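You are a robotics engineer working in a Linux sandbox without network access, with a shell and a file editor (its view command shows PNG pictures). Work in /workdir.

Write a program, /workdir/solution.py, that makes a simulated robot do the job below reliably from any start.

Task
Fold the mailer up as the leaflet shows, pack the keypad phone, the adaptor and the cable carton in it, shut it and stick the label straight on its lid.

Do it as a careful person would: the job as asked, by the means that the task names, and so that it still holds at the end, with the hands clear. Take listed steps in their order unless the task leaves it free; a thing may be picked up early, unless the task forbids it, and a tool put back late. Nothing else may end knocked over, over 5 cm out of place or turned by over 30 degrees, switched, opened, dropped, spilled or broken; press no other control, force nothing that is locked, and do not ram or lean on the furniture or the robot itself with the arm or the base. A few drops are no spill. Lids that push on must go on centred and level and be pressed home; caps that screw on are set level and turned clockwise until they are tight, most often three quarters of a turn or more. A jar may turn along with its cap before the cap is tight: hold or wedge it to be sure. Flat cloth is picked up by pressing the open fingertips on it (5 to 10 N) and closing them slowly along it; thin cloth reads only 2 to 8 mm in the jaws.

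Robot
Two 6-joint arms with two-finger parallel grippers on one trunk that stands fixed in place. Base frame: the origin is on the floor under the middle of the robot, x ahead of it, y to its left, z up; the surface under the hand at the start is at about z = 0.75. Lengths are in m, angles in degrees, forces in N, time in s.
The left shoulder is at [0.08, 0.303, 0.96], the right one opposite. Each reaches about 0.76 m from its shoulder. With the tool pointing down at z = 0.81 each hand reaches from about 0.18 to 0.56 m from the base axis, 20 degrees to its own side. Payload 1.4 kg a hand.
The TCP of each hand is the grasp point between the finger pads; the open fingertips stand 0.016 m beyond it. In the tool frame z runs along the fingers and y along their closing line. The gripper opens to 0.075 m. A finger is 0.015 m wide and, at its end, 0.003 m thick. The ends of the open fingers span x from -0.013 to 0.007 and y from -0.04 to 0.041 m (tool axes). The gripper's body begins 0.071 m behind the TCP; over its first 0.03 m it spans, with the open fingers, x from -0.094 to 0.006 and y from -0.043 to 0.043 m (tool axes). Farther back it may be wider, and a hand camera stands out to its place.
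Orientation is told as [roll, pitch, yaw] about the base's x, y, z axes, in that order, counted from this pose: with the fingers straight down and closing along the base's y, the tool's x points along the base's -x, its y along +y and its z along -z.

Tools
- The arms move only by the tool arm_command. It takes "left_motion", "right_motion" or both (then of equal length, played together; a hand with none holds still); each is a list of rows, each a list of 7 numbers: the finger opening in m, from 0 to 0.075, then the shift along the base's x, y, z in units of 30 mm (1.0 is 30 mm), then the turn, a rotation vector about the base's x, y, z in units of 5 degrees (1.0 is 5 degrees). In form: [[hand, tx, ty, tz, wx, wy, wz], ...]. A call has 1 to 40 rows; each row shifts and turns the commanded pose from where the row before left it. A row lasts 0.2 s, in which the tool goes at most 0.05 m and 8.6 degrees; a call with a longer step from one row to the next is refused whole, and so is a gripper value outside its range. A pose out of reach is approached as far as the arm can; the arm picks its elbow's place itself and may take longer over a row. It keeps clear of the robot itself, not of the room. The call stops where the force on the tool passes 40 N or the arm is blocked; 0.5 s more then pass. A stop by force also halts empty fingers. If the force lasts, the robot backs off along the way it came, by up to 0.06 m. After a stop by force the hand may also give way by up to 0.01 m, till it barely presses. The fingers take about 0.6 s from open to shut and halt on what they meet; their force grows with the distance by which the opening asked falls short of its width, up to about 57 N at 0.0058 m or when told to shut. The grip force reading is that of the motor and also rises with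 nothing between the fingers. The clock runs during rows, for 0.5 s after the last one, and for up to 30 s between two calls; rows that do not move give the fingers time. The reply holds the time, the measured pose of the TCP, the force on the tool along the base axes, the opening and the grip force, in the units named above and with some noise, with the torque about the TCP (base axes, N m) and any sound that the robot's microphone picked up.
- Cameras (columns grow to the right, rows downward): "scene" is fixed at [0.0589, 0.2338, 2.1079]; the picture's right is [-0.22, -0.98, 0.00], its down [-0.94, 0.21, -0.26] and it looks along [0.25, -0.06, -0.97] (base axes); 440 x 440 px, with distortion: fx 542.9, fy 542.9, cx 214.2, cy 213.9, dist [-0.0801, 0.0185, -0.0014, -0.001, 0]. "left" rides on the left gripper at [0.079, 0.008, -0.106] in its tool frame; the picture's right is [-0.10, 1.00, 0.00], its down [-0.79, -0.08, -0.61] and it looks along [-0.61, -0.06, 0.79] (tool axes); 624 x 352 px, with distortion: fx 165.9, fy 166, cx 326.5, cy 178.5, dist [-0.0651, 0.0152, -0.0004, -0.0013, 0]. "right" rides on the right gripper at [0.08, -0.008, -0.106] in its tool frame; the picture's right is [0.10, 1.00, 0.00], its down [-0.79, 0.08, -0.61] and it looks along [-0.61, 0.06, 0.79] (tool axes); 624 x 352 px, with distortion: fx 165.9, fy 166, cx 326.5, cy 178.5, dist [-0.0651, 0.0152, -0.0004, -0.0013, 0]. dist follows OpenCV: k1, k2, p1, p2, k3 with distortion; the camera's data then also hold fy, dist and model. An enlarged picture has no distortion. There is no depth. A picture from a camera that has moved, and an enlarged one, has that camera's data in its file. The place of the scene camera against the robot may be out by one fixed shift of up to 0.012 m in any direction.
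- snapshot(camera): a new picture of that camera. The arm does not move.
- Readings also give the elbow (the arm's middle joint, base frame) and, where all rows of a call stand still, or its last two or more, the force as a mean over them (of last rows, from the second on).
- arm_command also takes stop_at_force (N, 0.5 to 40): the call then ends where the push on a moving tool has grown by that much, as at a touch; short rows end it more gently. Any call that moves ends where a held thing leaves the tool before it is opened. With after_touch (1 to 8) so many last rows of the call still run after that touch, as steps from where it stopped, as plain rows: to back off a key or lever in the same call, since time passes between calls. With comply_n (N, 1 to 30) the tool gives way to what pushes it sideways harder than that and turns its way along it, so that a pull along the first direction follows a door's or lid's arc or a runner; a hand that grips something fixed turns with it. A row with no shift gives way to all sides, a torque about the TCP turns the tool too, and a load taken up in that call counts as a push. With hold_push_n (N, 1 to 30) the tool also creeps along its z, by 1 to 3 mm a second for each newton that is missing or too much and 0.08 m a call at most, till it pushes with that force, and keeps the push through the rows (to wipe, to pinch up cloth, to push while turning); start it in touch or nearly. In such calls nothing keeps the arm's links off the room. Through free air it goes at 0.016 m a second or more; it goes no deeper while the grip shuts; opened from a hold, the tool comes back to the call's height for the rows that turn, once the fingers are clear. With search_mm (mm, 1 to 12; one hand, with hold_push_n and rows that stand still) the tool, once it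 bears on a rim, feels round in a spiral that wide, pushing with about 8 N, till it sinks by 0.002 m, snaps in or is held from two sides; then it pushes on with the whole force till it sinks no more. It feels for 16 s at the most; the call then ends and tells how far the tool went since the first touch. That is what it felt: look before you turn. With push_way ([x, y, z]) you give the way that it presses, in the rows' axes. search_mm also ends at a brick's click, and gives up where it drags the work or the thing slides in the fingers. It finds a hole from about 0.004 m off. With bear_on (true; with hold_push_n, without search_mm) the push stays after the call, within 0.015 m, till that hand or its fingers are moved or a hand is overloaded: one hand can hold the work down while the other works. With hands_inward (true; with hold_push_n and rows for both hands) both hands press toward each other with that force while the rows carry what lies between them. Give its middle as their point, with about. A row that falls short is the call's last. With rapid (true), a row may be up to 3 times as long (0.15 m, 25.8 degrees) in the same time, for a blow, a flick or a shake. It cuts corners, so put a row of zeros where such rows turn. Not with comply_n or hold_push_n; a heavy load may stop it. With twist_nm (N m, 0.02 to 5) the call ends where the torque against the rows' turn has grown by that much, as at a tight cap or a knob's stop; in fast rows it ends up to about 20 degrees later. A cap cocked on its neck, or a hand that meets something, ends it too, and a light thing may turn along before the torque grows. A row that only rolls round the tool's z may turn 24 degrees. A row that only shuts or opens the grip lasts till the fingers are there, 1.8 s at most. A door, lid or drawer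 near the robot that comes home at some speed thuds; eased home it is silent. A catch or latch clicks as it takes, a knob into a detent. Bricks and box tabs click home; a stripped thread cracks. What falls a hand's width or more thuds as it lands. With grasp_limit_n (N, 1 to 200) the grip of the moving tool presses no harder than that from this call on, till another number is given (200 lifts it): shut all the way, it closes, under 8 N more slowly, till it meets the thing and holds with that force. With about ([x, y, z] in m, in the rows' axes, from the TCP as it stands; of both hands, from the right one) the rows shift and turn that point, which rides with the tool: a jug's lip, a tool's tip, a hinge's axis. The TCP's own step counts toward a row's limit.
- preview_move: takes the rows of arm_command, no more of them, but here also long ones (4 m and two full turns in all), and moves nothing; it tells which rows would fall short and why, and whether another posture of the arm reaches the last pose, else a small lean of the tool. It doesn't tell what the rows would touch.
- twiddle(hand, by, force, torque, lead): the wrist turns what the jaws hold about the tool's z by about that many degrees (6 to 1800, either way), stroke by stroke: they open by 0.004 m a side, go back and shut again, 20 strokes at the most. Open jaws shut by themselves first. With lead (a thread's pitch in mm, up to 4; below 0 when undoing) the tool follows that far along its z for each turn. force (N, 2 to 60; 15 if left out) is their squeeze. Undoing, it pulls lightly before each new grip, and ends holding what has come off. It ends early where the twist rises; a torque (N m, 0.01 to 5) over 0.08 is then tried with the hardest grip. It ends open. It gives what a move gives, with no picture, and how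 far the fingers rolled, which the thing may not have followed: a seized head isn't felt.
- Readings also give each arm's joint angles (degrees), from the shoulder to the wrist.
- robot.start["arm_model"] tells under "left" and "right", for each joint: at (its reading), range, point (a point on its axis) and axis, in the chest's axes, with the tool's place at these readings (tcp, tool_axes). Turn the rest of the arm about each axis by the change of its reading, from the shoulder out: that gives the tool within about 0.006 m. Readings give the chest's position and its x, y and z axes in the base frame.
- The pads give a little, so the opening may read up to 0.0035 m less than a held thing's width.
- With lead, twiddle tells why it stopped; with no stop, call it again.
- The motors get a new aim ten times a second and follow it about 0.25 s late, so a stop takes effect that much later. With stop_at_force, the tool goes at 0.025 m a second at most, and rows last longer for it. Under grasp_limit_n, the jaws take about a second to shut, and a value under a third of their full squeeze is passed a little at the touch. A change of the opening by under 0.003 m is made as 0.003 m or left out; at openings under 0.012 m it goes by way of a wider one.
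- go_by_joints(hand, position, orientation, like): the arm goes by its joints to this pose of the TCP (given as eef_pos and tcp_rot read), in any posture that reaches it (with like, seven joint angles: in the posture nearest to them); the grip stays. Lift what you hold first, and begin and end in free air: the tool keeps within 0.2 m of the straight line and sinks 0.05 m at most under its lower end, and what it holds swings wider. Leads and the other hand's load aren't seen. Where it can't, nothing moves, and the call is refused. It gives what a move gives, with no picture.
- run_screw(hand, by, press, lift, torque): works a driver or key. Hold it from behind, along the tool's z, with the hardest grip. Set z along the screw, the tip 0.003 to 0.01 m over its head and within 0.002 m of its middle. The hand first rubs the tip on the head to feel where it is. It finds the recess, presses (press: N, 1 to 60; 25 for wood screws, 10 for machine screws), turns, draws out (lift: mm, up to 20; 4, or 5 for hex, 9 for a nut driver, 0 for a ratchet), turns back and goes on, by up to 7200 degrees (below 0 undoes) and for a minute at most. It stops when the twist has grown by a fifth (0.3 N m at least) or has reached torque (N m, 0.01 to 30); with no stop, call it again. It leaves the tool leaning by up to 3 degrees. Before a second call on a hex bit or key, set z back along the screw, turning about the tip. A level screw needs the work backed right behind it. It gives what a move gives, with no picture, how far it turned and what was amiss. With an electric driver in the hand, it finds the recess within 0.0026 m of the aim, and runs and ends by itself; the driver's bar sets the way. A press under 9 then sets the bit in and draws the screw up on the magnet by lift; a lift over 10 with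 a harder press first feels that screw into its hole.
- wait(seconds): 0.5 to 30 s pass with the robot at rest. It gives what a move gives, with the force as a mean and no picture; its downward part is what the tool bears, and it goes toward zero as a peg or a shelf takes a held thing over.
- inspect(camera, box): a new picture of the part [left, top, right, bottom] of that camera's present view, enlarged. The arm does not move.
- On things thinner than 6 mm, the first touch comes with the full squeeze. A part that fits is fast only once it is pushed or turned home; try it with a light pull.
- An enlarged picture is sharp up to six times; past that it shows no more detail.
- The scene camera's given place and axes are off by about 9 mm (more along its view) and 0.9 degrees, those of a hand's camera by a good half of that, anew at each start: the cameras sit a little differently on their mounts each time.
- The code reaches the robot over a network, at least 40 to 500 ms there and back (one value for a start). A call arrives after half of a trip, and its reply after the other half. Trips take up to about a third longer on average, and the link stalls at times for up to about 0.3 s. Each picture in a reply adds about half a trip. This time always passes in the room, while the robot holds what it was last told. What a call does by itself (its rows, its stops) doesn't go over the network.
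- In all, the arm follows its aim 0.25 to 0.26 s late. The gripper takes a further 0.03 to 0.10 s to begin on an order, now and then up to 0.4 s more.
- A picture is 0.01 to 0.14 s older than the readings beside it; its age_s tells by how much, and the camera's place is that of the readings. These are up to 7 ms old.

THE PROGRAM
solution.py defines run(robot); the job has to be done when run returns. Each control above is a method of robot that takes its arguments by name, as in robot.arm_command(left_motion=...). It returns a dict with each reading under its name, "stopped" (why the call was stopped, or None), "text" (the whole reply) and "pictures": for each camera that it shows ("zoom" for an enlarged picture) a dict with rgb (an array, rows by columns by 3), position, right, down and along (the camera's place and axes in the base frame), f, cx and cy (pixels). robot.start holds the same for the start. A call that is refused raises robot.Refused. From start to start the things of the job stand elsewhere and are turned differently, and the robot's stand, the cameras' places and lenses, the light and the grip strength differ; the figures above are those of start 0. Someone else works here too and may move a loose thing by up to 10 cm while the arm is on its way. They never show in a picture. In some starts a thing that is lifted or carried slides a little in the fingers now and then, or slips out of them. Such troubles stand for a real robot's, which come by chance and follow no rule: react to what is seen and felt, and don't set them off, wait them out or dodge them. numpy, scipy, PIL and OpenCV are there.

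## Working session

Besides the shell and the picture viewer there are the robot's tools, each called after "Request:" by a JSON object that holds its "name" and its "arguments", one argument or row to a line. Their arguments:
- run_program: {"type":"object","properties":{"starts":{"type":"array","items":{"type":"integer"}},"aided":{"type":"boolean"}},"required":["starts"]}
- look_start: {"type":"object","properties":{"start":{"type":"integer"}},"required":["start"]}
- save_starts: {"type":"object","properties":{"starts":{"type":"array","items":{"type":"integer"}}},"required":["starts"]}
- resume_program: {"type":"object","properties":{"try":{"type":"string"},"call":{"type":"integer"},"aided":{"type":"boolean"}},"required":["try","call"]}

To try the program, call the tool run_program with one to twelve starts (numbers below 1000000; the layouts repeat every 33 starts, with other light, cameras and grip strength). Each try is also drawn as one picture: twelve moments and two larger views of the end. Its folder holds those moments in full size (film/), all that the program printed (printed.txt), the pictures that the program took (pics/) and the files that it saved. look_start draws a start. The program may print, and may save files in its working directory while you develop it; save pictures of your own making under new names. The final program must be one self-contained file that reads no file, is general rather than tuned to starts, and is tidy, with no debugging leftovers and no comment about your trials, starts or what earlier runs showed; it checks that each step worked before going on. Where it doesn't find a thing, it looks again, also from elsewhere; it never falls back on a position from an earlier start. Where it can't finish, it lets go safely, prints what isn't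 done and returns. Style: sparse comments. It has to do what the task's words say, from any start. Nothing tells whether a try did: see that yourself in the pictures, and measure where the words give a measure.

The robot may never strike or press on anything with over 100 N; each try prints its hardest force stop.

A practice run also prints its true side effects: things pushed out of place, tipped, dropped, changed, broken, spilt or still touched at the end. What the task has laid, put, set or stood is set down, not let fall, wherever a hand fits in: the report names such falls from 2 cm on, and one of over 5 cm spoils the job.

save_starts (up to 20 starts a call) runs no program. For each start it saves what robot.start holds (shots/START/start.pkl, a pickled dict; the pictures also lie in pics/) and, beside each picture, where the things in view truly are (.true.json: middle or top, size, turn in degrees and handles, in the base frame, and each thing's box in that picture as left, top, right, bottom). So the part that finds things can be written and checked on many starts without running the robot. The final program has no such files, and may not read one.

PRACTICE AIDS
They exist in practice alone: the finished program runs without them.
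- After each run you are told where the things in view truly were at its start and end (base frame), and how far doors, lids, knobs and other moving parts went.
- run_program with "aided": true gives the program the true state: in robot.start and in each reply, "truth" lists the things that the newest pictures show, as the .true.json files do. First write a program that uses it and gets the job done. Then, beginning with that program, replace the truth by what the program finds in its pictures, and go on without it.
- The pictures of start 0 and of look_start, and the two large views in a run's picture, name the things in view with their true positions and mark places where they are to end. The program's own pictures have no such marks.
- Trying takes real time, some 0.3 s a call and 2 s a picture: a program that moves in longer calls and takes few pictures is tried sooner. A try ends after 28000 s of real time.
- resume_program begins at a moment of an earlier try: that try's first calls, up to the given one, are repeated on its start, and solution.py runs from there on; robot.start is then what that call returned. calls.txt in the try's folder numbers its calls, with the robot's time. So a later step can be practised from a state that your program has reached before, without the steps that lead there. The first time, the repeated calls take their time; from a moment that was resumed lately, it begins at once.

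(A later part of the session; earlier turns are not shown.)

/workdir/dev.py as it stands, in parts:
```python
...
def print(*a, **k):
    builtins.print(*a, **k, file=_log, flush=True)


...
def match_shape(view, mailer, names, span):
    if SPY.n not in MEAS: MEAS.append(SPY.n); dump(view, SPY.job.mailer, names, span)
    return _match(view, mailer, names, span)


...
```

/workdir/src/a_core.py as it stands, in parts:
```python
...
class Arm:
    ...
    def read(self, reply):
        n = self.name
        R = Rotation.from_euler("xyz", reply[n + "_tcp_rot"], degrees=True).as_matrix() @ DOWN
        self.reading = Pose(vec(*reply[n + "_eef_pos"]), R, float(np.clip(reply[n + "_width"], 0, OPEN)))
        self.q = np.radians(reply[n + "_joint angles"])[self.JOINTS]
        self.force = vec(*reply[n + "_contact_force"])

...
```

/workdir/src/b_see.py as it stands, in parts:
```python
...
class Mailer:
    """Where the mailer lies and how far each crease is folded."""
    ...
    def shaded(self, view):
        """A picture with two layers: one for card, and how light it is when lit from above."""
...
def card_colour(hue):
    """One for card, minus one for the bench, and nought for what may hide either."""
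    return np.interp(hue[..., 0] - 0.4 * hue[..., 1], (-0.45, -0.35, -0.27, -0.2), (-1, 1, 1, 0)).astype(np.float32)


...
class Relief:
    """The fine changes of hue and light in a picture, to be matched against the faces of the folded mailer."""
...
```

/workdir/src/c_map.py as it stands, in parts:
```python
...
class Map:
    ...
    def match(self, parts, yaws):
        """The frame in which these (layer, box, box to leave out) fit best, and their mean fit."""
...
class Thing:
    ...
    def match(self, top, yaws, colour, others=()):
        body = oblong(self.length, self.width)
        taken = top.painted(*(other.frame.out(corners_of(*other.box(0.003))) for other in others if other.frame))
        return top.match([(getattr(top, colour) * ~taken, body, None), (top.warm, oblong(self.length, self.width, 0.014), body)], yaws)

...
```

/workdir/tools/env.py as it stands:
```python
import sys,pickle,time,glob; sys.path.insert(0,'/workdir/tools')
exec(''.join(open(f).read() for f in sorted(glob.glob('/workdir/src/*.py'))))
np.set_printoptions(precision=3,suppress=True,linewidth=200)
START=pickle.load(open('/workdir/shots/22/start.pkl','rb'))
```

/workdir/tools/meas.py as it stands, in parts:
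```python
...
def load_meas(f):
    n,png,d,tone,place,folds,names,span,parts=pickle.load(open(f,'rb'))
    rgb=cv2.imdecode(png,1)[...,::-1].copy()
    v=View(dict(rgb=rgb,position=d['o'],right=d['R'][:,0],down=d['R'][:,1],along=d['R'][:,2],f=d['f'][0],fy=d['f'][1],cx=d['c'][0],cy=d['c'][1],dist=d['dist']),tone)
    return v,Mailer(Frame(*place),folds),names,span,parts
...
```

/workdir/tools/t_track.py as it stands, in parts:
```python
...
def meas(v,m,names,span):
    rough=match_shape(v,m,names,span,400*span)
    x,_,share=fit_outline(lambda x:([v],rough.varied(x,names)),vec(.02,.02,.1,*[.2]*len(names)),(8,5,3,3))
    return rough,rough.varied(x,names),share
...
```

```bash
cd /workdir && for s in 1 3 8 10 13 14 15 17; do echo "== 091 $s"; awk '/#### fold_right_ears/{f=1} f' runs/091_start$s/log.txt | grep -E "####|straddle_\+3|take_ears|let_go|release" | cut -c1-150 | head -7; done; git log --oneline 2>/dev/null | head -3; ls
```

```text
== 091 1
#### fold_right_ears call 283 t=480 real 1151
283 #### m[5 3 1] 1 bw=86 fw=87 lbe=93 lfe=94 llwg=2 rfe=86
286 straddle_+3 R[9 -94 10] F[-1 -1 1] w36 m[5 3 1] 1 fw=87 lbe=93 lfe=94 rbe=85 rfe=86
287 take_ears+2 R[12 -94 11] F[-2 -2 2] w2 g51 m[5 3 1] 1 fw=87 lbe=93 lfe=94 rbe=90 rfe=90
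288 take_ears+3 R[9 -94 7] F[-1 1 15] w2 g51 m[5 3 1] 1 fw=87 lbe=93 lfe=94 rbe=90 rfe=90
289 release+2 L[9 90 12] F[-1 1 2] w2 g51 m[5 3 1] 1 fw=88 lbe=93 lfe=94 rbe=90 rfe=90
290 release+3 L[8 88 12] F[1 0 -1] w26 m[5 3 1] 1 bw=86 fw=88 lbe=87 lfe=94 rbe=90 rfe=90
== 091 3
#### fold_right_ears call 230 t=428 real 1071
230 #### m[3 6 2] 0 bw=85 fw=87 lbe=90 lfe=90 rfe=90
233 straddle_+3 R[13 -92 10] F[1 1 1] w36 m[3 6 2] 0 bw=85 lbe=90 lfe=90 rbe=84 rfe=90
234 take_ears+2 R[13 -92 10] F[0 0 2] w2 g52 m[3 6 2] 0 bw=85 lbe=90 lfe=90 rbe=90 rfe=90
235 take_ears+3 R[10 -93 6] F[-1 1 14] w2 g53 m[3 6 1] 0 lbe=90 lfe=90 rbe=90 rfe=90
236 release+2 L[10 92 15] F[-1 1 -3] w2 g53 m[3 6 2] 0 lbe=90 lfe=90 rbe=90 rfe=90
237 release+3 L[9 92 14] F[-1 1 0] w26 m[3 6 2] 0 lbe=85 lfe=90 rbe=90 rfe=90
== 091 8
#### fold_right_ears call 270 t=491 real 1227
270 #### m[0 -1 1] 0 bw=87 fw=87 lbe=89 lfe=89 rfe=91
273 straddle_+3 R[13 -93 12] F[0 0 1] w36 m[0 -1 1] 0 bw=87 lbe=89 lfe=89 rbe=88 rfe=91
274 take_ears+2 R[14 -93 11] F[-1 0 3] w2 g59 m[0 -1 1] 0 bw=87 lbe=89 lfe=89 rbe=90 rfe=90
275 take_ears+3 R[11 -94 9] F[-1 0 14] w2 g59 m[0 -1 1] 0 lbe=89 lfe=89 rbe=90 rfe=90
276 release+2 L[10 94 15] F[-1 1 -3] w2 g58 m[0 -1 2] 0 lbe=89 lfe=89 rbe=90 rfe=89
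277 release+3 L[12 93 16] F[0 0 -2] w26 m[0 -1 2] 0 lbe=84 lfe=88 rbe=90 rfe=90
== 091 10
#### fold_right_ears call 305 t=482 real 1169
305 #### m[3 -1 1] 0 bw=91 fw=86 lbe=89 lfe=89 rfe=89
309 straddle_+3 R[11 -91 12] F[-3 -1 2] w36 m[3 -1 1] 0 bw=91 lbe=89 lfe=89 rbe=88 rfe=89
310 take_ears+2 R[11 -92 11] F[-2 -2 4] w2 g54 m[3 -1 1] 0 bw=91 lbe=89 lfe=89 rbe=90 rfe=90
311 take_ears+3 R[8 -93 8] F[-1 0 16] w2 g54 m[3 -1 1] 0 lbe=89 lfe=89 rbe=90 rfe=90
312 release+2 L[7 93 8] F[-2 1 1] w3 g9 m[3 -1 1] 0 lbe=89 lfe=89 rbe=90 rfe=90
313 release+3 L[7 92 9] F[1 1 -1] w26 m[3 -1 1] 0 lbe=87 lfe=89 rbe=90 rfe=90
== 091 13
#### fold_right_ears call 229 t=399 real 963
229 #### m[2 0 1] -1 bw=86 fw=87 lbe=91 lfe=91 rfe=90
233 straddle_+3 R[14 -91 13] F[-1 1 1] w36 m[2 0 2] -1 bw=86 fw=87 lbe=91 lfe=91 rbe=84 rfe=90
234 take_ears+2 R[13 -92 12] F[0 -1 3] w2 g53 m[2 0 1] -1 bw=86 lbe=91 lfe=91 rbe=90 rfe=90
235 take_ears+3 R[11 -93 10] F[-1 -1 16] w2 g53 m[2 0 1] -1 fw=87 lbe=91 lfe=91 rbe=90 rfe=90
236 release+2 L[12 92 16] F[0 -1 -5] w2 g53 m[2 0 2] -1 fw=87 lbe=91 lfe=91 rbe=90 rfe=90
237 release+3 L[12 90 17] F[0 0 -1] w26 m[2 0 2] -1 bw=86 lbe=88 lfe=92 rbe=90 rfe=90
== 091 14
#### fold_right_ears call 244 t=408 real 1067
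244 #### m[-6 -2 2] -1 bw=86 fw=87 lbe=92 lfe=93 llwg=5 rfe=86
249 straddle_+3 R[13 -94 12] F[-1 0 1] w36 m[-6 -2 2] -1 fw=87 lbe=93 lfe=93 rbe=85 rfe=86
250 take_ears+2 R[13 -92 10] F[1 -1 2] w2 g51 m[-6 -2 2] -1 fw=87 lbe=93 lfe=93 rbe=90 rfe=90
251 take_ears+3 R[11 -93 8] F[-2 -2 16] w2 g51 m[-6 -2 1] -1 fw=87 lbe=93 lfe=93 rbe=90 rfe=90
252 release+2 L[10 89 13] F[-1 0 0] w2 g51 m[-6 -2 2] -1 fw=87 lbe=92 lfe=93 rbe=90 rfe=90
253 release+3 L[8 90 12] F[1 1 0] w26 m[-6 -2 2] -1 bw=86 lbe=84 lfe=93 rbe=90 rfe=86
== 091 15
#### fold_right_ears call 232 t=439 real 1115
232 #### m[1 4 1] 1 bw=87 fw=87 lbe=93 lfe=93 rfe=86
235 straddle_+3 R[13 -93 11] F[-1 0 0] w36 m[1 4 1] 1 fw=87 lbe=93 lfe=94 rbe=84 rfe=86
236 take_ears+2 R[12 -93 10] F[-1 0 1] w2 g54 m[1 3 1] 1 fw=87 lbe=93 lfe=94 rbe=89 rfe=89
237 take_ears+3 R[10 -94 7] F[-2 1 12] w2 g54 m[1 3 1] 1 fw=87 lbe=93 lfe=94 rbe=89 rfe=89
238 release+2 L[10 90 16] F[-1 1 -2] w2 g54 m[1 4 2] 1 fw=87 lbe=93 lfe=94 rbe=89 rfe=89
239 release+3 L[13 87 19] F[0 -1 -2] w26 m[1 4 1] 1 bw=87 lbe=84 lfe=92 rbe=89 rfe=89
== 091 17
#### fold_right_ears call 297 t=506 real 1251
297 #### m[7 -10 2] -1 bw=84 fw=87 lbe=90 lfe=90 rfe=88
300 straddle_+3 R[12 -90 12] F[1 0 0] w36 m[7 -10 2] -1 lbe=90 lfe=90 rbe=83 rfe=88
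301 take_ears+2 R[13 -91 11] F[-2 -2 1] w2 g58 m[7 -9 2] -1 lbe=90 lfe=90 rbe=90 rfe=90
302 take_ears+3 R[12 -93 9] F[1 0 16] w2 g59 m[7 -9 1] -1 lbe=90 lfe=90 rbe=90 rfe=90
303 release+2 L[7 94 8] F[-4 2 4] w2 g59 m[7 -9 1] -1 lbe=90 lfe=90 rbe=90 rfe=90
304 release+3 L[7 89 9] F[0 -1 1] w26 m[7 -9 2] -1 bw=84 fw=87 lbe=88 lfe=90 rbe=90 rfe=90
__pycache__
build.sh
dev.py
exp.py
lib.py
pics
runs
shots
solution.py
src
start0
tools
view
```

```bash
cd /workdir && for s in 1 3 8 10 13 14 15 17; do echo "== 091 $s"; awk '/#### fold_right_ears/{f=1} f' runs/091_start$s/log.txt | awk '/raise_sid/{exit} /let_go/{g=1} g' | grep -E "let_go|seen|measure|STOP" | cut -c1-150 | head -12; done; cat tools/meas.py; sed -n '/^class Relief/,/^def search_blank/p' src/b_see.py
```

```text
== 091 1
291 let_go+3 L[-46 88 104] F[0 1 -2] w26 m[5 3 1] 1 bw=86 fw=88 lfe=94 llwg=2 rbe=90 rfe=89
   .measure 0.31 (0.402 0.098 8) err [5 3 1] 1 t0 {'back': 86.9, 'lid': 0.0} [86.0, 1.2, 87.5]
293 seen m[5 3 1] 1 bw=86 fw=88 lfe=94 rbe=90 rfe=89
== 091 3
238 let_go+3 L[-43 91 109] F[1 2 -2] w26 m[3 6 2] 0 bw=85 lbe=85 lfe=90 rbe=90 rfe=90
   .measure 0.33 (0.399 0.011 0) err [4 5 2] 0 t0 {'back': 85.6, 'lid': 0.0} [85.3, 1.1, 49.4]
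240 seen m[4 5 2] 0 bw=85 fw=49 lbe=85 rbe=90 rfe=90
== 091 8
278 let_go+3 L[-38 94 110] F[0 -1 -1] w26 m[0 -1 2] 0 bw=88 lbe=84 lfe=88 rbe=90 rfe=90
   .measure 0.35 (0.414 0.023 -3) err [-1 -3  2] 0 t0 {'back': 88.5, 'lid': 0.0} [87.7, 1.1, 49.8]
285 seen m[-1 -3 2] 0 bw=88 fw=50 lbe=84 rbe=87 rfe=90
== 091 10
314 let_go+3 L[-46 92 100] F[2 -1 -1] w26 m[3 -1 1] 0 bw=92 fw=86 lfe=89 rbe=90 rfe=90
   .measure 0.38 (0.414 -0.013 -0) err [ 3 -2  1] 0 t0 {'back': 89.7, 'lid': 0.0} [91.6, -2.8, 86.2]
316 seen m[3 -2 1] 0 bw=92 fw=86 lbe=87 l=-3 rbe=90 rfe=89
319 let_go+3 R[-35 -92 108] F[1 0 0] w26 m[4 -2 1] 0 bw=76 fw=49 rbe=88 rfe=89
   .measure 0.38 (0.416 -0.013 -0) err [ 2 -2  1] 0 t0 {'back': 75.3, 'lid': 0.0, 'front': 49.8} [75.8, -1.0, 49.4]
321 seen m[2 -2 1] 0 
   .measure 0.38 (0.418 -0.011 -0) err [ 3 -1  1] 0 t0 {'back': 72.7, 'lid': 0.0} [72.9, -0.8, 82.3]
327 seen m[3 -1 1] 0 bw=73 fw=82 lbe=87 lfe=89 rbe=88 rfe=89
   .measure 0.33 (0.419 -0.011 -0) err [ 2 -1  1] 0 t0 {'back': 72.7, 'lid': 0.0} [72.9, -0.8, 86.4]
   .measure 0.34 (0.418 -0.011 -0) err [ 3 -1  1] 0 t0 {'back': 72.7, 'lid': 0.0} [73.1, -0.8, 86.4]
   .measure 0.35 (0.418 -0.010 -0) err [ 3 -2  1] 0 t0 {'back': 73.9, 'lid': 0.0} [74.4, -0.8, 86.4]
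   .measure 0.33 (0.418 -0.011 -0) err [ 3 -1  1] 0 t0 {'back': 75.3, 'lid': 0.0} [75.8, -0.8, 86.5]
== 091 13
238 let_go+3 L[-41 91 110] F[0 1 -1] w26 m[3 0 2] -1 bw=86 fw=49 lfe=92 rbe=90 rfe=90
   .measure 0.34 (0.404 0.032 6) err [ 1 -1  2] 0 t0 {'back': 87.3, 'lid': 0.0} [86.4, 1.1, 49.1]
243 seen m[1 -1 2] 0 bw=86 fw=49 lbe=88 rbe=90 rfe=90
== 091 14
254 let_go+3 L[-48 91 103] F[1 0 -2] w26 m[-6 -2 2] -1 bw=86 fw=48 lfe=93 llwg=5 rbe=90 rfe=86
   .measure 0.27 (0.389 0.011 -8) err [-7 -2  2] -0 t0 {'back': 86.5, 'lid': 0.0} [85.9, 1.0, 47.2]
259 seen m[-7 -2 2] -0 bw=86 fw=47 rbe=88 rfe=86
== 091 15
240 let_go+3 L[-38 86 113] F[0 1 -1] w26 m[1 3 1] 1 bw=87 fw=86 lfe=92 rbe=89 rfe=89
   .measure 0.35 (0.389 0.042 -3) err [0 4 1] 1 t0 {'back': 88.1, 'lid': 0.0} [87.0, 1.1, 86.5]
242 seen m[0 4 1] 1 bw=87 fw=86 lfe=92 rbe=89 rfe=89
== 091 17
305 let_go+3 L[-52 94 91] F[1 -2 0] w26 m[7 -9 2] -1 bw=84 fw=86 lbe=88 lfe=90 rbe=90 rfe=90
   .measure 0.33 (0.404 0.062 4) err [  6 -10   2] -1 t0 {'back': 83.9, 'lid': 0.0} [83.6, 1.0, 49.2]
310 seen m[6 -10 2] -1 bw=84 fw=49 lbe=87 rbe=89 rfe=88
exec(open('/workdir/tools/env.py').read())
def load_meas(f):
    n,png,d,tone,place,folds,names,span,parts=pickle.load(open(f,'rb'))
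    rgb=cv2.imdecode(png,1)[...,::-1].copy()
    v=View(dict(rgb=rgb,position=d['o'],right=d['R'][:,0],down=d['R'][:,1],along=d['R'][:,2],f=d['f'][0],fy=d['f'][1],cx=d['c'][0],cy=d['c'][1],dist=d['dist']),tone)
    return v,Mailer(Frame(*place),folds),names,span,parts
def draw(v,m,k=2,col=(0,255,255),crop=None):
    im=cv2.resize(v.rgb[...,::-1],None,fx=k,fy=k,interpolation=cv2.INTER_CUBIC)
    if m is not None:
        for P in m.polygons().values(): cv2.polylines(im,[np.round(((v.project(P)+.5)*k-.5)*8).astype(np.int32)],True,col,1,cv2.LINE_AA,3)
    return im
def cut(im,v,c,r,k=2):
    x,y=(v.project(c)*k).astype(int); im=np.pad(im,((r,r),(r,r),(0,0))); return im[y:y+2*r,x:x+2*r]
def tile(ims,cols,name='a'):
    ims=list(ims)
    while len(ims)%cols: ims.append(ims[0]*0)
    cv2.imwrite(f'/workdir/view/{name}.png',np.vstack([np.hstack(ims[i:i+cols]) for i in range(0,len(ims),cols)]))
class Relief:
    """The fine changes of hue and light in a picture, to be matched against the faces of the folded mailer."""

    def __init__(self, view):
        self.view = view
        self.warm = cv2.erode(ramp(view.hue[..., 1] - view.hue[..., 0], 0.26, 0.44), np.ones((7, 7), np.uint8))[..., None]
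        changes = detail(np.dstack([(view.hue[..., 0] - 0.4 * view.hue[..., 1]) / 0.04, view.log[..., 1] / 0.15]))
        self.seen = detail(cv2.GaussianBlur(np.clip(changes, -1, 1) * self.warm, (0, 0), 1))

    def match(self, mailer, names, n=6):
        """The mailer fitted to within n pixels, and the share of the expected relief that is seen."""
        def scored(trial):
            shape = trial.shaded(self.view)[n:-n, n:-n]
            x, y, w, h = np.maximum(cv2.boundingRect(shape[..., 0].astype(np.uint8)), (0, 0, 1, 1))
            score = cv2.matchTemplate(self.seen[y:y + h + 2 * n, x:x + w + 2 * n], shape[y:y + h, x:x + w], cv2.TM_CCORR)
            score, shift = peak(cv2.resize(score, None, fx=5, fy=5, interpolation=cv2.INTER_CUBIC))
            return score / (1 + sum(((trial.folds[name] - mailer.folds[name]) / 15) ** 2 for name in names)), shift / 5

        best = climb(self.view, mailer, names, scored, 3, 6, 7)
        shape = best.shaded(self.view)
        expected = (abs(detail(cv2.GaussianBlur(shape, (0, 0), 1))) * self.warm).sum()
        return best, (shape * self.seen).sum() / max(expected, 100)

    def fold(self, mailer, name, angles):
        """The one of these angles at which this panel fits the picture best."""
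        weights = self.seen + card_colour(self.view.hue)[..., None] * (0.1, 0)
        return max(angles, key=lambda a: (Mailer(mailer.frame, mailer.folds | {name: a}).shaded(self.view) * weights).sum())


def search_blank(view, near=None, cell=0.004):
```

```bash
cd /workdir && cat > /tmp/t_fr.py <<'E'
exec(open('/workdir/tools/meas.py').read())
import re
for d in sorted(glob.glob('/workdir/runs/091*')):
    log=open(d+'/log.txt').read().split('\n')
    for i,l in enumerate(log):
        if '.carry' in l and ' seen ' in log[i-1]:
            n=int(log[i-1].split()[0]); fs=[f for f in glob.glob(d+'/meas_*.pkl') if n-2<=int(f[-7:-4])<=n]
            if not fs: continue
            v,m,names,span,parts=load_meas(sorted(fs)[-1])
            if m.folds['right outer']: continue
            rel=Relief(v); m2,share=rel.match(match_shape(v,m,(),span),('back',))
            w=rel.seen + card_colour(v.hue)[..., None] * (0.1, 0)
            sc={a:(Mailer(m2.frame,m2.folds|{'front':a}).shaded(v)*w).sum() for a in range(40,101,5)}
            print(d[-8:],n,'left' if m.folds['left outer'] else '    ','true %.0f'%parts['mailer front wall']['now'],'model %.0f'%m.folds['front'],'scan',max(sc,key=sc.get),'diff %.0f'%(sc[85]-sc[50]),'%.2f'%share)
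E
timeout 570 python3 /tmp/t_fr.py
```

```text
1_start1 206      true 83 model 84 scan 100 diff 320 0.29
1_start1 293      true 88 model 87 scan 85 diff 432 0.31
1_start1 324 left true 88 model 87 scan 85 diff 359 0.33
_start10 225      true 83 model 84 scan 85 diff 243 0.35
_start10 316      true 86 model 87 scan 100 diff 349 0.38
_start10 327      true 82 model 84 scan 80 diff 193 0.38
_start10 407      true 49 model 87 scan 50 diff -282 0.36
_start13 156      true 83 model 84 scan 80 diff 220 0.33
_start13 243      true 49 model 87 scan 50 diff -315 0.34
_start14 163      true 81 model 84 scan 80 diff 246 0.29
_start14 259      true 47 model 87 scan 50 diff -395 0.27
_start15 161      true 83 model 84 scan 85 diff 303 0.30
_start15 242      true 86 model 87 scan 85 diff 434 0.35
_start15 274 left true 86 model 87 scan 85 diff 439 0.29
_start17 219      true 82 model 84 scan 80 diff 90 0.30
_start17 310      true 49 model 87 scan 45 diff -417 0.33
_start22 153      true 83 model 84 scan 85 diff 357 0.34
1_start3 157      true 83 model 84 scan 85 diff 334 0.34
1_start3 240      true 49 model 87 scan 50 diff -409 0.33
1_start4 381      true 82 model 84 scan 80 diff 199 0.25
1_start7 151      true 83 model 84 scan 80 diff 210 0.28
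1_start7 236      true 49 model 87 scan 50 diff -432 0.28
1_start8 186      true 82 model 84 scan 85 diff 214 0.33
1_start8 285      true 50 model 87 scan 45 diff -266 0.35
```

```bash
cd /workdir && awk '/#### fold_ends/{f=1} f' runs/091_start10/log.txt | grep -vE "follow\+5|fold_ear|track|\.measure" | cut -c1-140 | sed -n '1,125p' | awk 'NR>8' | grep -vE "seen m" | head -100
```

```text
224 carry+8 R[-57 -31 33] F[0 -1 16] w2 g54 m[5 7 1] 0 bw=71 fw=83 rbe=-2
   .carry True
   .see_folds left back ear 85/87 left front ear 100/98
253 stand_bac+3 L[146 161 128] F[-5 -2 1] w0 m[3 -2 1] 1 bw=56 fw=83 lbe=87 lfe=98 rbe=-2
254 stand_bac+4 L[52 73 123] F[3 0 -1] w0 m[3 -2 2] 1 t1 bw=93 fw=84 lbe=87 lfe=98 llwg=4 l=4 rbe=-2
255 stand_bac+5 L[99 166 116] F[-1 -1 1] w0 m[3 -2 1] 1 bw=76 fw=83 lbe=87 lfe=98 llwg=2 rbe=-2
257 stand_fro+1 R[-57 -40 33] F[-1 -2 14] w2 g54 m[3 -1 1] 1 bw=76 fw=86 lbe=87 lfe=98 llwg=2 rbe=-2
258 straddle_+1 L[-19 91 101] F[-2 2 0] w36 m[3 -1 1] 1 bw=76 fw=86 lbe=87 lfe=98 llwg=2
260 straddle_+3 L[11 93 20] F[-1 1 1] w36 m[3 -1 1] 1 bw=76 fw=86 lbe=87 lfe=98 llwg=2
261 clamp_ear+7 L[13 92 21] F[-2 0 2] w3 g9 m[3 -1 1] 1 bw=76 fw=86 lbe=92 lfe=92 llwg=2
263 clamp_ear+13 L[10 92 17] F[2 1 4] w3 g9 m[3 -1 1] 1 bw=79 fw=86 lbe=90 lfe=90 llwg=2
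265 clamp_ear+13 L[8 92 15] F[1 0 4] w3 g9 m[3 -1 1] 1 bw=82 fw=86 lbe=90 lfe=90 llwg=2
267 clamp_ear+13 L[8 91 14] F[1 0 6] w3 g9 m[3 -1 1] 1 bw=83 fw=86 lbe=90 lfe=90 llwg=2
269 clamp_ear+13 L[8 91 14] F[0 1 6] w3 g9 m[3 -1 1] 1 bw=83 fw=86 lbe=91 lfe=91
271 clamp_ear+13 L[8 91 14] F[1 1 8] w3 g9 m[3 -1 1] 1 bw=84 fw=86 lbe=91 lfe=91
273 clamp_ear+13 L[8 90 13] F[0 1 7] w3 g9 m[3 -1 1] 1 bw=84 fw=86 lbe=91 lfe=91
275 clamp_ear+13 L[8 90 13] F[0 1 7] w3 g10 m[3 -1 1] 1 bw=84 fw=86 lbe=92 lfe=92
276 clamp_ear+14 L[8 90 13] F[0 0 6] w3 g9 m[3 -1 1] 1 bw=84 fw=86 lbe=92 lfe=92
277 clamp_ear+15 L[4 95 4] F[-1 0 16] w3 g10 m[3 -1 1] 1 bw=91 fw=86 lbe=89 lfe=89
278 release+2 R[-54 -38 36] F[-1 1 -2] w2 g54 m[3 -1 1] 1 bw=91 fw=86 lbe=89 lfe=89
279 release+3 R[-52 -39 37] F[-1 -1 -1] w26 m[3 -1 1] 1 bw=91 fw=86 lbe=89 lfe=89
280 let_go+3 R[-60 -87 133] F[0 0 -1] w26 m[3 -1 1] 1 bw=91 fw=86 lbe=89 lfe=89
#### fold_left_ears call 281 t=442 real 1024
281 #### m[3 -1 1] 1 bw=91 fw=86 lbe=89 lfe=89
== ckpt fold_left_ears call 281
   .see_folds right back ear 85/88 right front ear 80/89
#### fold_right_ears call 305 t=482 real 1169
305 #### m[3 -1 1] 0 bw=91 fw=86 lbe=89 lfe=89 rfe=89
== ckpt fold_right_ears call 305
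306 straddle_+1 R[-22 -91 98] F[-2 -3 0] w36 m[3 -1 1] 0 bw=91 fw=86 lbe=89 lfe=89 rbe=88 rfe=89
309 straddle_+3 R[11 -91 12] F[-3 -1 2] w36 m[3 -1 1] 0 bw=91 lbe=89 lfe=89 rbe=88 rfe=89
310 take_ears+2 R[11 -92 11] F[-2 -2 4] w2 g54 m[3 -1 1] 0 bw=91 lbe=89 lfe=89 rbe=90 rfe=90
311 take_ears+3 R[8 -93 8] F[-1 0 16] w2 g54 m[3 -1 1] 0 lbe=89 lfe=89 rbe=90 rfe=90
312 release+2 L[7 93 8] F[-2 1 1] w3 g9 m[3 -1 1] 0 lbe=89 lfe=89 rbe=90 rfe=90
313 release+3 L[7 92 9] F[1 1 -1] w26 m[3 -1 1] 0 lbe=87 lfe=89 rbe=90 rfe=90
314 let_go+3 L[-46 92 100] F[2 -1 -1] w26 m[3 -1 1] 0 bw=92 fw=86 lfe=89 rbe=90 rfe=90
   .carry True
317 release+2 R[12 -94 12] F[-1 0 -1] w2 g54 m[4 -2 2] 0 bw=92 fw=86 lbe=87 l=-3 rbe=89 rfe=89
318 release+3 R[16 -92 15] F[-1 0 -1] w26 m[4 -2 1] 0 bw=76 fw=49 lbe=87 rbe=88 rfe=89
319 let_go+3 R[-35 -92 108] F[1 0 0] w26 m[4 -2 1] 0 bw=76 fw=49 rbe=88 rfe=89
322 take_fron+9 R[-85 -40 121] F[-1 0 0] w74 m[2 -2 1] 0 bw=76 fw=49 lfe=89 rbe=88 rfe=89
324 take_fron+11 R[-75 -40 27] F[-1 -2 2] w30 m[2 -2 1] 0 bw=76 fw=49 lbe=87 lfe=89 rbe=88 rfe=89
325 take_fron+12 R[-72 -38 31] F[-1 1 0] w2 g54 m[1 -1 2] 0 t1 bw=73 fw=54 lbe=87 lfe=89 rbe=88 rfe=89
326 stand_fro+1 R[-57 -39 32] F[-2 -1 12] w2 g54 m[5 1 1] 0 bw=73 fw=82 lbe=87 lfe=89 rbe=88 rfe=89
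   .carry True
328 stand_fro+1 R[-57 -40 32] F[0 0 13] w2 g54 m[3 -1 1] 0 bw=73 fw=86 lfe=89 rbe=88 rfe=89
329 straddle_+1 L[-20 91 100] F[-3 2 1] w36 m[3 -1 1] 0 bw=73 fw=86 lbe=87 lfe=89 rbe=88 rfe=89
331 straddle_+3 L[9 95 20] F[-2 1 1] w36 m[3 -1 1] 0 bw=73 fw=86 lbe=87 lfe=89 rbe=88 rfe=89
332 clamp_ear+7 L[11 93 21] F[-2 1 1] w2 g20 m[3 -1 1] 0 bw=73 fw=86 lbe=91 lfe=90 rbe=88 rfe=89
334 clamp_ear+13 L[9 91 20] F[0 -1 6] w2 g20 m[3 -1 1] 0 bw=73 fw=86 lbe=91 lfe=90 rbe=88 rfe=89
336 clamp_ear+13 L[9 90 18] F[-1 -1 8] w2 g20 m[3 -1 1] 0 bw=74 fw=86 lbe=92 lfe=92 rbe=88 rfe=89
338 clamp_ear+13 L[8 90 17] F[-1 1 9] w2 g20 m[3 -1 1] 0 bw=76 fw=86 lbe=93 lfe=92 rbe=88 rfe=89
340 clamp_ear+13 L[8 89 16] F[-1 1 11] w2 g20 m[3 -1 1] 0 bw=77 fw=86 lbe=94 lfe=93 rbe=88 rfe=89
342 clamp_ear+14 L[8 89 16] F[-1 0 10] w2 g20 m[3 -1 1] 0 bw=77 fw=86 lbe=94 lfe=93 rbe=88 rfe=89
343 clamp_ear+15 L[7 92 13] F[-3 0 20] w3 g21 m[3 -1 1] 0 bw=78 fw=87 lbe=94 lfe=94 rbe=88 rfe=89
344 release+2 L[9 88 17] F[-2 1 3] w3 g20 m[3 -1 1] 0 bw=78 fw=87 lbe=94 lfe=94 rbe=88 rfe=89
345 release+3 L[8 88 16] F[0 1 1] w26 m[3 -1 1] 0 bw=76 fw=87 lbe=87 lfe=96 rbe=88 rfe=89
346 let_go+3 L[-50 93 101] F[0 1 -2] w26 m[3 -1 1] 0 bw=76 fw=87 lbe=87 lfe=96 rbe=88 rfe=89
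349 stand_fro+1 R[-57 -40 32] F[-2 -1 14] w2 g54 m[2 -1 1] 0 bw=76 fw=87 lfe=96 rbe=88 rfe=89
350 straddle_+1 L[-20 90 99] F[-1 0 -1] w36 m[2 -1 1] 0 bw=76 fw=87 lbe=87 lfe=96 rbe=88 rfe=89
352 straddle_+3 L[9 94 19] F[-1 2 1] w36 m[2 -1 1] 0 bw=76 fw=87 lbe=87 lfe=96 rbe=88 rfe=89
353 clamp_ear+7 L[11 93 20] F[-2 1 1] w3 g8 m[2 -1 1] 0 bw=76 fw=87 lbe=91 lfe=90 rbe=88 rfe=89
355 clamp_ear+13 L[9 92 18] F[0 0 3] w3 g9 m[2 -1 1] 0 bw=77 fw=87 lbe=90 lfe=90 rbe=88 rfe=89
357 clamp_ear+13 L[8 90 16] F[1 1 5] w3 g9 m[2 -1 1] 0 bw=80 fw=87 lbe=92 lfe=92 rbe=88 rfe=89
359 clamp_ear+13 L[8 89 15] F[2 0 8] w3 g9 m[3 -1 1] 0 bw=80 fw=87 lbe=94 lfe=93 rbe=88 rfe=89
361 clamp_ear+13 L[7 88 14] F[-1 1 7] w3 g10 m[3 -1 1] 0 bw=82 fw=87 lbe=94 lfe=94 rbe=88 rfe=89
363 clamp_ear+14 L[7 88 13] F[1 0 8] w3 g10 m[3 -1 1] 0 bw=82 fw=87 lbe=94 lfe=94 rbe=88 rfe=89
364 clamp_ear+15 L[2 94 4] F[1 1 14] w3 g9 m[3 -1 1] 0 bw=91 fw=87 lbe=89 lfe=89 rbe=88 rfe=89
365 release+2 L[5 93 8] F[-1 2 0] w3 g9 m[3 -1 1] 0 bw=91 fw=87 lbe=89 lfe=89 rbe=88 rfe=89
366 release+3 L[5 92 9] F[0 0 -1] w26 m[3 -1 1] 0 bw=76 fw=87 lbe=87 lfe=89 rbe=88 rfe=89
367 let_go+3 L[-47 91 101] F[0 0 0] w26 m[3 -1 1] 0 bw=76 fw=87 lbe=87 lfe=89 rbe=88 rfe=89
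370 stand_fro+1 R[-57 -40 32] F[-1 0 13] w2 g54 m[3 -1 1] 0 bw=76 fw=87 lfe=89 rbe=88 rfe=89
371 straddle_+1 L[-22 92 101] F[-1 0 1] w36 m[3 -1 1] 0 bw=76 fw=87 lbe=87 lfe=89 rbe=88 rfe=89
374 straddle_+3 L[11 93 20] F[-4 2 1] w36 m[3 -1 1] 0 bw=76 fw=87 lbe=87 lfe=89 rbe=88 rfe=89
375 clamp_ear+7 L[14 92 20] F[-1 1 2] w3 g8 m[3 -1 1] 0 bw=76 fw=87 lbe=92 lfe=92 rbe=88 rfe=89
377 clamp_ear+13 L[10 92 17] F[2 0 4] w3 g9 m[3 -1 1] 0 bw=80 fw=87 lbe=90 lfe=90 rbe=88 rfe=89
379 clamp_ear+13 L[9 92 15] F[0 1 4] w3 g8 m[3 -1 1] 0 bw=82 fw=87 lbe=90 lfe=90 rbe=88 rfe=89
381 clamp_ear+13 L[8 91 13] F[0 1 6] w3 g8 m[3 -1 1] 0 bw=84 fw=87 lbe=91 lfe=91 rbe=88 rfe=88
383 clamp_ear+13 L[8 91 13] F[1 1 7] w3 g9 m[3 -1 1] 0 bw=85 fw=87 lbe=91 lfe=91 rbe=88 rfe=88
385 clamp_ear+13 L[8 91 12] F[0 1 6] w3 g9 m[3 -1 1] 0 bw=85 fw=87 lbe=91 lfe=91 rbe=88 rfe=88
387 clamp_ear+14 L[8 91 12] F[2 0 7] w2 g54 m[3 -1 1] 0 bw=85 fw=87 lbe=92 lfe=92 rbe=88 rfe=88
388 clamp_ear+15 L[7 92 11] F[0 0 19] w2 g54 m[3 -1 1] 0 bw=85 fw=87 lbe=92 lfe=92 rbe=88 rfe=88
389 release+2 R[-55 -37 35] F[0 1 -2] w2 g54 m[3 -1 1] 0 bw=85 fw=87 lbe=92 lfe=92 rbe=88 rfe=88
390 release+3 R[-54 -37 36] F[1 1 -1] w26 m[3 -1 1] 0 bw=85 fw=87 lbe=92 lfe=92 rbe=88 rfe=88
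391 let_go+3 R[-60 -85 131] F[-1 0 -1] w26 m[3 -1 1] 0 bw=85 fw=87 lbe=91 lfe=92 rfe=88
393 straddle_+1 R[-20 -92 101] F[-1 -2 0] w36 m[3 -1 1] 0 bw=85 fw=87 lbe=91 lfe=92 rbe=88 rfe=88
395 straddle_+3 R[12 -92 12] F[0 -1 0] w36 m[3 -1 1] 0 fw=87 lbe=91 lfe=92 rbe=88 rfe=88
396 take_ears+2 R[12 -92 11] F[-1 -1 3] w2 g54 m[3 -1 1] 0 fw=87 lbe=91 lfe=92 rbe=90 rfe=90
397 take_ears+3 R[9 -93 8] F[-1 0 15] w2 g54 m[3 -1 1] 0 fw=87 lbe=91 lfe=92 rbe=90 rfe=90
398 release+2 L[10 91 14] F[0 1 1] w2 g53 m[3 -1 1] 0 fw=87 lbe=91 lfe=92 rbe=90 rfe=90
399 release+3 L[10 91 14] F[1 0 -1] w26 m[3 -1 1] 0 fw=87 lbe=87 lfe=88 rbe=90 rfe=90
400 let_go+3 L[-46 91 104] F[2 -1 -1] w26 m[3 -1 1] 0 bw=86 fw=87 lfe=88 rbe=90 rfe=90
402 carry+5 R[3 -92 18] F[2 0 -1] w2 g54 m[-4 -2 7] -1 t1 bw=85 fw=86 lbe=87 rbe=89 rfe=89
406 carry+8 R[0 -92 8] F[-2 -1 14] w2 g54 m[-4 -1 2] -1 bw=86 fw=49 lbe=87 rbe=90 rfe=89
   .carry True
408 raise_sid+6 L[-2 248 102] F[0 1 1] w0 m[3 -1 2] -0 bw=86 fw=49 rbe=90 rfe=89
409 raise_sid+7 R[11 -95 14] F[1 1 -1] w2 g54 m[4 -2 19] -0 t9 bw=86 fw=49 rbe=89 rfe=88 row=7
410 raise_sid+8 L[1 205 44] F[-2 1 2] w0 m[6 -5 19] -0 t9 bw=86 liw=2 low=4 lwt=2 rbe=89 rfe=88 row=7
411 raise_sid+9 R[8 -92 7] F[-1 -1 14] w2 g54 m[4 2 2] -0 bw=86 liw=9 low=18 lwt=10 rbe=88 rfe=88
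   .raise_side True
```

```bash
cd /workdir && grep -E "^ *(261|275|276|277|332|342|353|363|375|385|387|388)\b" runs/091_start10/calls.txt | cut -c1-330; for d in runs/08[5-8]_start* runs/091*; do grep -hE "clamp_ear\+(14|15|1[0-9]) " $d/log.txt 2>/dev/null | tail -1 | cut -c1-80 | sed "s|^|$d |"; done | awk '{print $1,$2,$3,$(10),$(11)}' | head -50
```

```text
261 413.6 s arm_command
275 430.5 s arm_command
276 431.9 s arm_command
277 432.9 s arm_command
332 534.8 s arm_command
342 548.1 s arm_command
353 569.2 s arm_command
363 582.4 s arm_command
375 604.3 s arm_command
385 616.6 s arm_command
387 619.3 s arm_command
388 620.3 s arm_command
runs/085_start119 197 clamp_ear+15 w2 g52
runs/085_start127 211 clamp_ear+15 w2 g54
runs/085_start131 198 clamp_ear+15 w2 g58
runs/088_start1 333 clamp_ear+15 w0 m[-90
runs/088_start10 249 clamp_ear+15 w2 g54
runs/088_start12 261 clamp_ear+15 w2 g58
runs/088_start13 196 clamp_ear+15 w0 m[20
runs/088_start131 198 clamp_ear+15 w2 g59
runs/088_start17 261 clamp_ear+15 w2 g59
runs/088_start22 197 clamp_ear+15 w2 g56
runs/088_start3 187 clamp_ear+15 w2 g53
runs/088_start7 244 clamp_ear+15 w2 g56
runs/088_start8 227 clamp_ear+15 w2 g58
runs/091_start1 255 clamp_ear+15 w2 g50
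runs/091_start10 388 clamp_ear+15 w2 g54
runs/091_start13 201 clamp_ear+15 w2 g53
runs/091_start14 216 clamp_ear+15 w2 g50
runs/091_start15 204 clamp_ear+15 w2 g54
runs/091_start17 269 clamp_ear+15 w2 g60
runs/091_start22 198 clamp_ear+15 w2 g56
runs/091_start3 202 clamp_ear+15 w2 g53
runs/091_start4 565 clamp_ear+15 w2 g51
runs/091_start7 194 clamp_ear+15 w2 g56
runs/091_start8 229 clamp_ear+15 w2 g59
```

```bash
cd /workdir && for d in runs/08[5-8]_start* runs/091*; do echo "$d $(grep -E "clamp_ear\+" $d/log.txt 2>/dev/null | grep -oE " w[0-9]+( g[0-9]+)?| bw=[0-9]+" | tr -d '\n' | sed 's/ bw=/:/g; s/ g/g/g' | cut -c1-150)"; done | awk 'NF>1'
```

```text
runs/085_start119  w36:57 w36:57 w3g9:57 w2g9:57 w2g9:57 w3g8:57 w2g9:57 w2g9:57 w2g52:57
runs/085_start127  w36:78 w36:78 w3g9:78 w3g9:79 w3g9:80 w3g8:81 w3g9:83 w2g54:84 w2g54:84
runs/085_start131  w36:79 w36:79 w3g9:79 w3g9:84 w3g9:86 w3g9:86 w2g58:86 w2g58:86
runs/088_start1  w36:80 w36:69 w0:68 w0:68 w0:70 w0:75 w0:78 w0:78 w0:84
runs/088_start10  w36:75 w36:75 w3g8:75 w3g8:75 w3g8:76 w3g8:87 w3g8:88 w2g54:88 w2g54:88
runs/088_start12  w36:78 w36:78 w3g9:78 w3g9:80 w3g9:84 w3g9:85 w3g10:86 w3g10:87 w2g58:87 w2g58:87
runs/088_start13  w36:116 w36:123 w0:118 w0:122 w0:125 w0:125 w0:128 w0:128 w0:127
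runs/088_start131  w36:79 w36:79 w3g9:79 w3g10:82 w3g10:85 w3g10:86 w3g9:86 w2g58:86 w2g59:86
runs/088_start17  w36:77 w36:77 w3g10:77 w3g10:78 w3g9:84 w3g9:85 w3g10:85 w3g10:86 w2g59:86 w2g59:86
runs/088_start22  w36:77 w36:77 w3g8:77 w3g8:80 w3g9:82 w3g8:84 w3g9:85 w2g56:85 w2g56:85
runs/088_start3  w36:79 w36:79 w3g8:79 w3g8:84 w3g8:89 w2g52:89 w2g53:89
runs/088_start7  w36:76 w36:76 w3g9:76 w3g9:80 w3g9:83 w3g10:85 w3g6:91 w2g56:91 w2g56:91
runs/088_start8  w36:78 w36:77 w3g9:77 w3g9:83 w3g9:88 w2g59:88 w2g58:88
runs/091_start1  w3g8:77 w3g7:80 w3g8:82 w3g7:82 w3g8:83 w3g8:84 w2g51:85 w2g50:85
runs/091_start10  w3g9:76 w3g9:79 w3g9:82 w3g9:83 w3g9:83 w3g9:84 w3g9:84 w3g10:84 w3g9:84 w3g10:91 w2g20:73 w2g20:73 w2g20:74 w2g20:76 w2g20:77 w2g20:77 w3g21:78 w3g8
runs/091_start13  w3g8:77 w3g9:80 w3g8:83 w3g9:85 w2g53:85 w2g53:86
runs/091_start14  w3g7:76 w3g8:79 w3g7:83 w3g8:83 w3g8:84 w3g8:84 w3g8:85 w2g52:85 w2g50:85
runs/091_start15  w3g9:78 w3g9:83 w3g9:85 w2g54:85 w2g54:85
runs/091_start17  w3g8:76 w3g8:78 w3g9:79 w3g10:80 w3g5:84 w2g59:84 w2g60:84
runs/091_start22  w3g9:77 w3g9:82 w3g9:83 w3g9:85 w2g56:85 w2g56:85
runs/091_start3  w3g8:77 w3g8:80 w3g8:83 w3g8:84 w2g53:84 w2g53:84
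runs/091_start4  w34g6:80 w34g5:80 w34g4:80 w34g4:80 w34g4:80 w32g50:81 w32g49:80 w2g28:67 w2g28:68 w2g28:69 w2g28:70 w2g29:71 w2g28:71 w2g51:73 w33g4:72 w32g3:71 w3g
runs/091_start7  w3g8:76 w3g9:79 w3g9:85 w2g56:85 w2g56:86
runs/091_start8  w3g9:78 w3g9:83 w3g9:87 w2g59:87 w2g59:87
```

```bash
cd /workdir && cat runs/091_start6/log.txt | cut -c1-170 | tail -60
```

```text
69 drag+24 L[62 196 23] F[-1 -1 -1] w0 R[-2 -203 19] F[0 0 0] w0 m[2 -3 2] 0 
70 drag+25 L[60 197 108] F[-1 1 -2] w0 R[-3 -203 104] F[-1 0 -1] w0 m[2 -3 2] 0 
   .find_blank (0.353 0.019 9) [ 2 -2  2] 0 t0
73 drag+14 L[-3 200 86] F[1 0 0] w0 R[ 1 -202 83] F[-2 0 0] w0 m[2 -2 2] 0 
74 drag+15 L[75 198 3] F[-2 0 -1] w0 R[-2 -203 4] F[3 0 8] w0 m[2 -2 2] 0 
75 drag+20 L[61 197 2] F[2 0 -1] w0 R[-2 -202 4] F[4 1 8] w0 m[2 -2 2] 0 
76 drag+20 L[57 196 1] F[2 0 0] w0 R[-3 -201 4] F[4 0 8] w0 m[2 -2 2] 0 
77 drag+24 L[60 197 24] F[1 0 0] w0 R[-2 -202 18] F[0 1 -1] w0 m[2 -2 1] 0 
78 drag+25 L[59 197 109] F[0 0 -2] w0 R[ 0 -202 103] F[-1 0 -1] w0 m[2 -2 1] 0 
   .find_blank (0.353 0.019 9) [ 1 -2  1] 0 t0
81 drag+14 L[0 203 87] F[-2 1 0] w0 R[ 2 -202 83] F[-3 0 0] w0 m[1 -2 1] 0 
82 drag+15 L[75 199 1] F[-2 0 0] w0 R[-1 -203 4] F[4 1 8] w0 m[2 -3 2] 0 
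83 drag+20 L[59 196 1] F[2 0 -1] w0 R[-2 -201 4] F[5 0 8] w0 m[1 -2 2] 0 
84 drag+24 L[61 198 23] F[1 -1 -1] w0 R[-2 -202 17] F[-2 1 -1] w0 m[1 -2 2] 0 
85 drag+25 L[60 198 108] F[0 0 -2] w0 R[ 0 -201 105] F[-1 0 -2] w0 m[1 -2 2] 0 
   .find_blank (0.353 0.019 9) [ 2 -3  2] 0 t0
88 drag+14 L[2 200 89] F[-1 2 1] w0 R[ 2 -201 80] F[-3 0 0] w0 m[2 -3 2] 0 
89 drag+15 L[78 198 4] F[-2 0 0] w0 R[-3 -203 4] F[3 2 8] w0 m[2 -3 2] 0 
90 drag+20 L[62 196 4] F[1 1 -1] w0 R[-3 -203 4] F[2 1 9] w0 m[2 -3 2] 0 
91 drag+20 L[56 197 3] F[1 -1 0] w0 R[-3 -201 4] F[3 0 8] w0 m[2 -3 2] 0 
92 drag+24 L[58 199 24] F[0 0 -1] w0 R[-3 -202 17] F[-1 0 -2] w0 m[2 -3 2] 0 
93 drag+25 L[56 198 109] F[1 0 -1] w0 R[-1 -201 102] F[0 0 -1] w0 m[2 -3 2] 0 
   .find_blank (0.352 0.019 9) [ 2 -3  2] 0 t0
96 drag+14 L[-1 201 88] F[-1 1 0] w0 R[ 1 -202 83] F[-2 -1 0] w0 m[2 -3 2] 0 
97 drag+15 L[77 199 2] F[-3 0 1] w0 R[-2 -203 4] F[3 1 8] w0 m[1 -2 2] 0 
98 drag+20 L[62 196 3] F[1 0 -1] w0 R[-3 -202 4] F[4 -1 9] w0 m[1 -2 2] 0 
99 drag+20 L[57 195 2] F[2 0 0] w0 R[-3 -202 4] F[4 -1 8] w0 m[1 -2 2] 0 
100 drag+24 L[60 197 25] F[0 -1 -2] w0 R[-2 -202 19] F[-2 1 0] w0 m[1 -2 2] 0 
101 drag+25 L[58 197 110] F[0 0 -2] w0 R[-3 -203 103] F[0 -1 -1] w0 m[1 -2 2] 0 
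   .find_blank (0.352 0.019 9) [ 1 -2  2] 0 t0
104 drag+14 L[2 200 90] F[-3 2 0] w0 R[-1 -203 83] F[-2 0 1] w0 m[1 -2 2] 0 
105 drag+15 L[77 200 4] F[-2 0 0] w0 R[-3 -204 4] F[2 1 8] w0 m[2 -3 2] 0 
106 drag+20 L[60 198 3] F[-2 0 0] w0 R[-3 -202 4] F[4 -1 9] w0 m[2 -3 2] 0 
107 drag+20 L[58 196 3] F[1 1 0] w0 R[-3 -202 4] F[4 -1 10] w0 m[2 -3 2] 0 
108 drag+24 L[59 198 26] F[0 0 -1] w0 R[-2 -204 18] F[-1 1 -1] w0 m[2 -3 2] 0 
109 drag+25 L[59 198 110] F[0 -1 -1] w0 R[-3 -203 102] F[-1 0 -1] w0 m[2 -3 2] 0 
   .find_blank (0.353 0.019 9) [ 2 -3  2] 0 t0
112 drag+14 L[-1 202 89] F[-2 0 0] w0 R[ 0 -201 82] F[-2 0 0] w0 m[2 -3 2] 0 
113 drag+15 L[78 200 4] F[-2 1 0] w0 R[-3 -203 4] F[3 0 9] w0 m[2 -3 2] 0 
114 drag+20 L[61 197 3] F[1 0 0] w0 R[-3 -203 4] F[4 1 9] w0 m[2 -3 2] 0 
115 drag+24 L[64 199 25] F[0 0 -1] w0 R[-4 -203 18] F[2 0 -2] w0 m[2 -3 2] 0 
116 drag+25 L[61 200 111] F[0 0 -1] w0 R[-3 -203 103] F[1 0 -1] w0 m[2 -3 2] 0 
   .find_blank (0.353 0.019 9) [ 2 -3  2] 0 t0
119 drag+14 L[0 203 89] F[-2 1 0] w0 R[-1 -201 80] F[-2 -1 0] w0 m[2 -3 2] 0 
120 drag+15 L[77 199 5] F[-2 0 0] w0 R[-2 -203 4] F[4 1 9] w0 m[2 -3 2] 0 
121 drag+20 L[63 197 6] F[0 0 0] w0 R[-2 -203 4] F[3 1 11] w0 m[2 -3 2] 0 
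122 drag+20 L[58 196 5] F[1 0 1] w0 R[-3 -202 4] F[5 -1 8] w0 m[2 -3 2] 0 
123 drag+24 L[60 200 26] F[0 0 -1] w0 R[ 1 -202 18] F[2 2 -2] w0 m[2 -3 2] 0 
124 drag+25 L[59 200 110] F[0 0 -2] w0 R[-3 -203 101] F[1 0 -1] w0 m[2 -3 2] 0 
#### FAIL place_blank Traceback (most recent call last):
  File "solution.py", line 2499, in steps
    try: step()
         ~~~~^^
  File "solution.py", line 2114, in place_blank
    self.slide_blank()
    ~~~~~~~~~~~~~~~~^^
  File "solution.py", line 2111, in slide_blank
    raise Trouble("the blank could not be slid into place")
<run_path>.Trouble: the blank could not be slid into place
```

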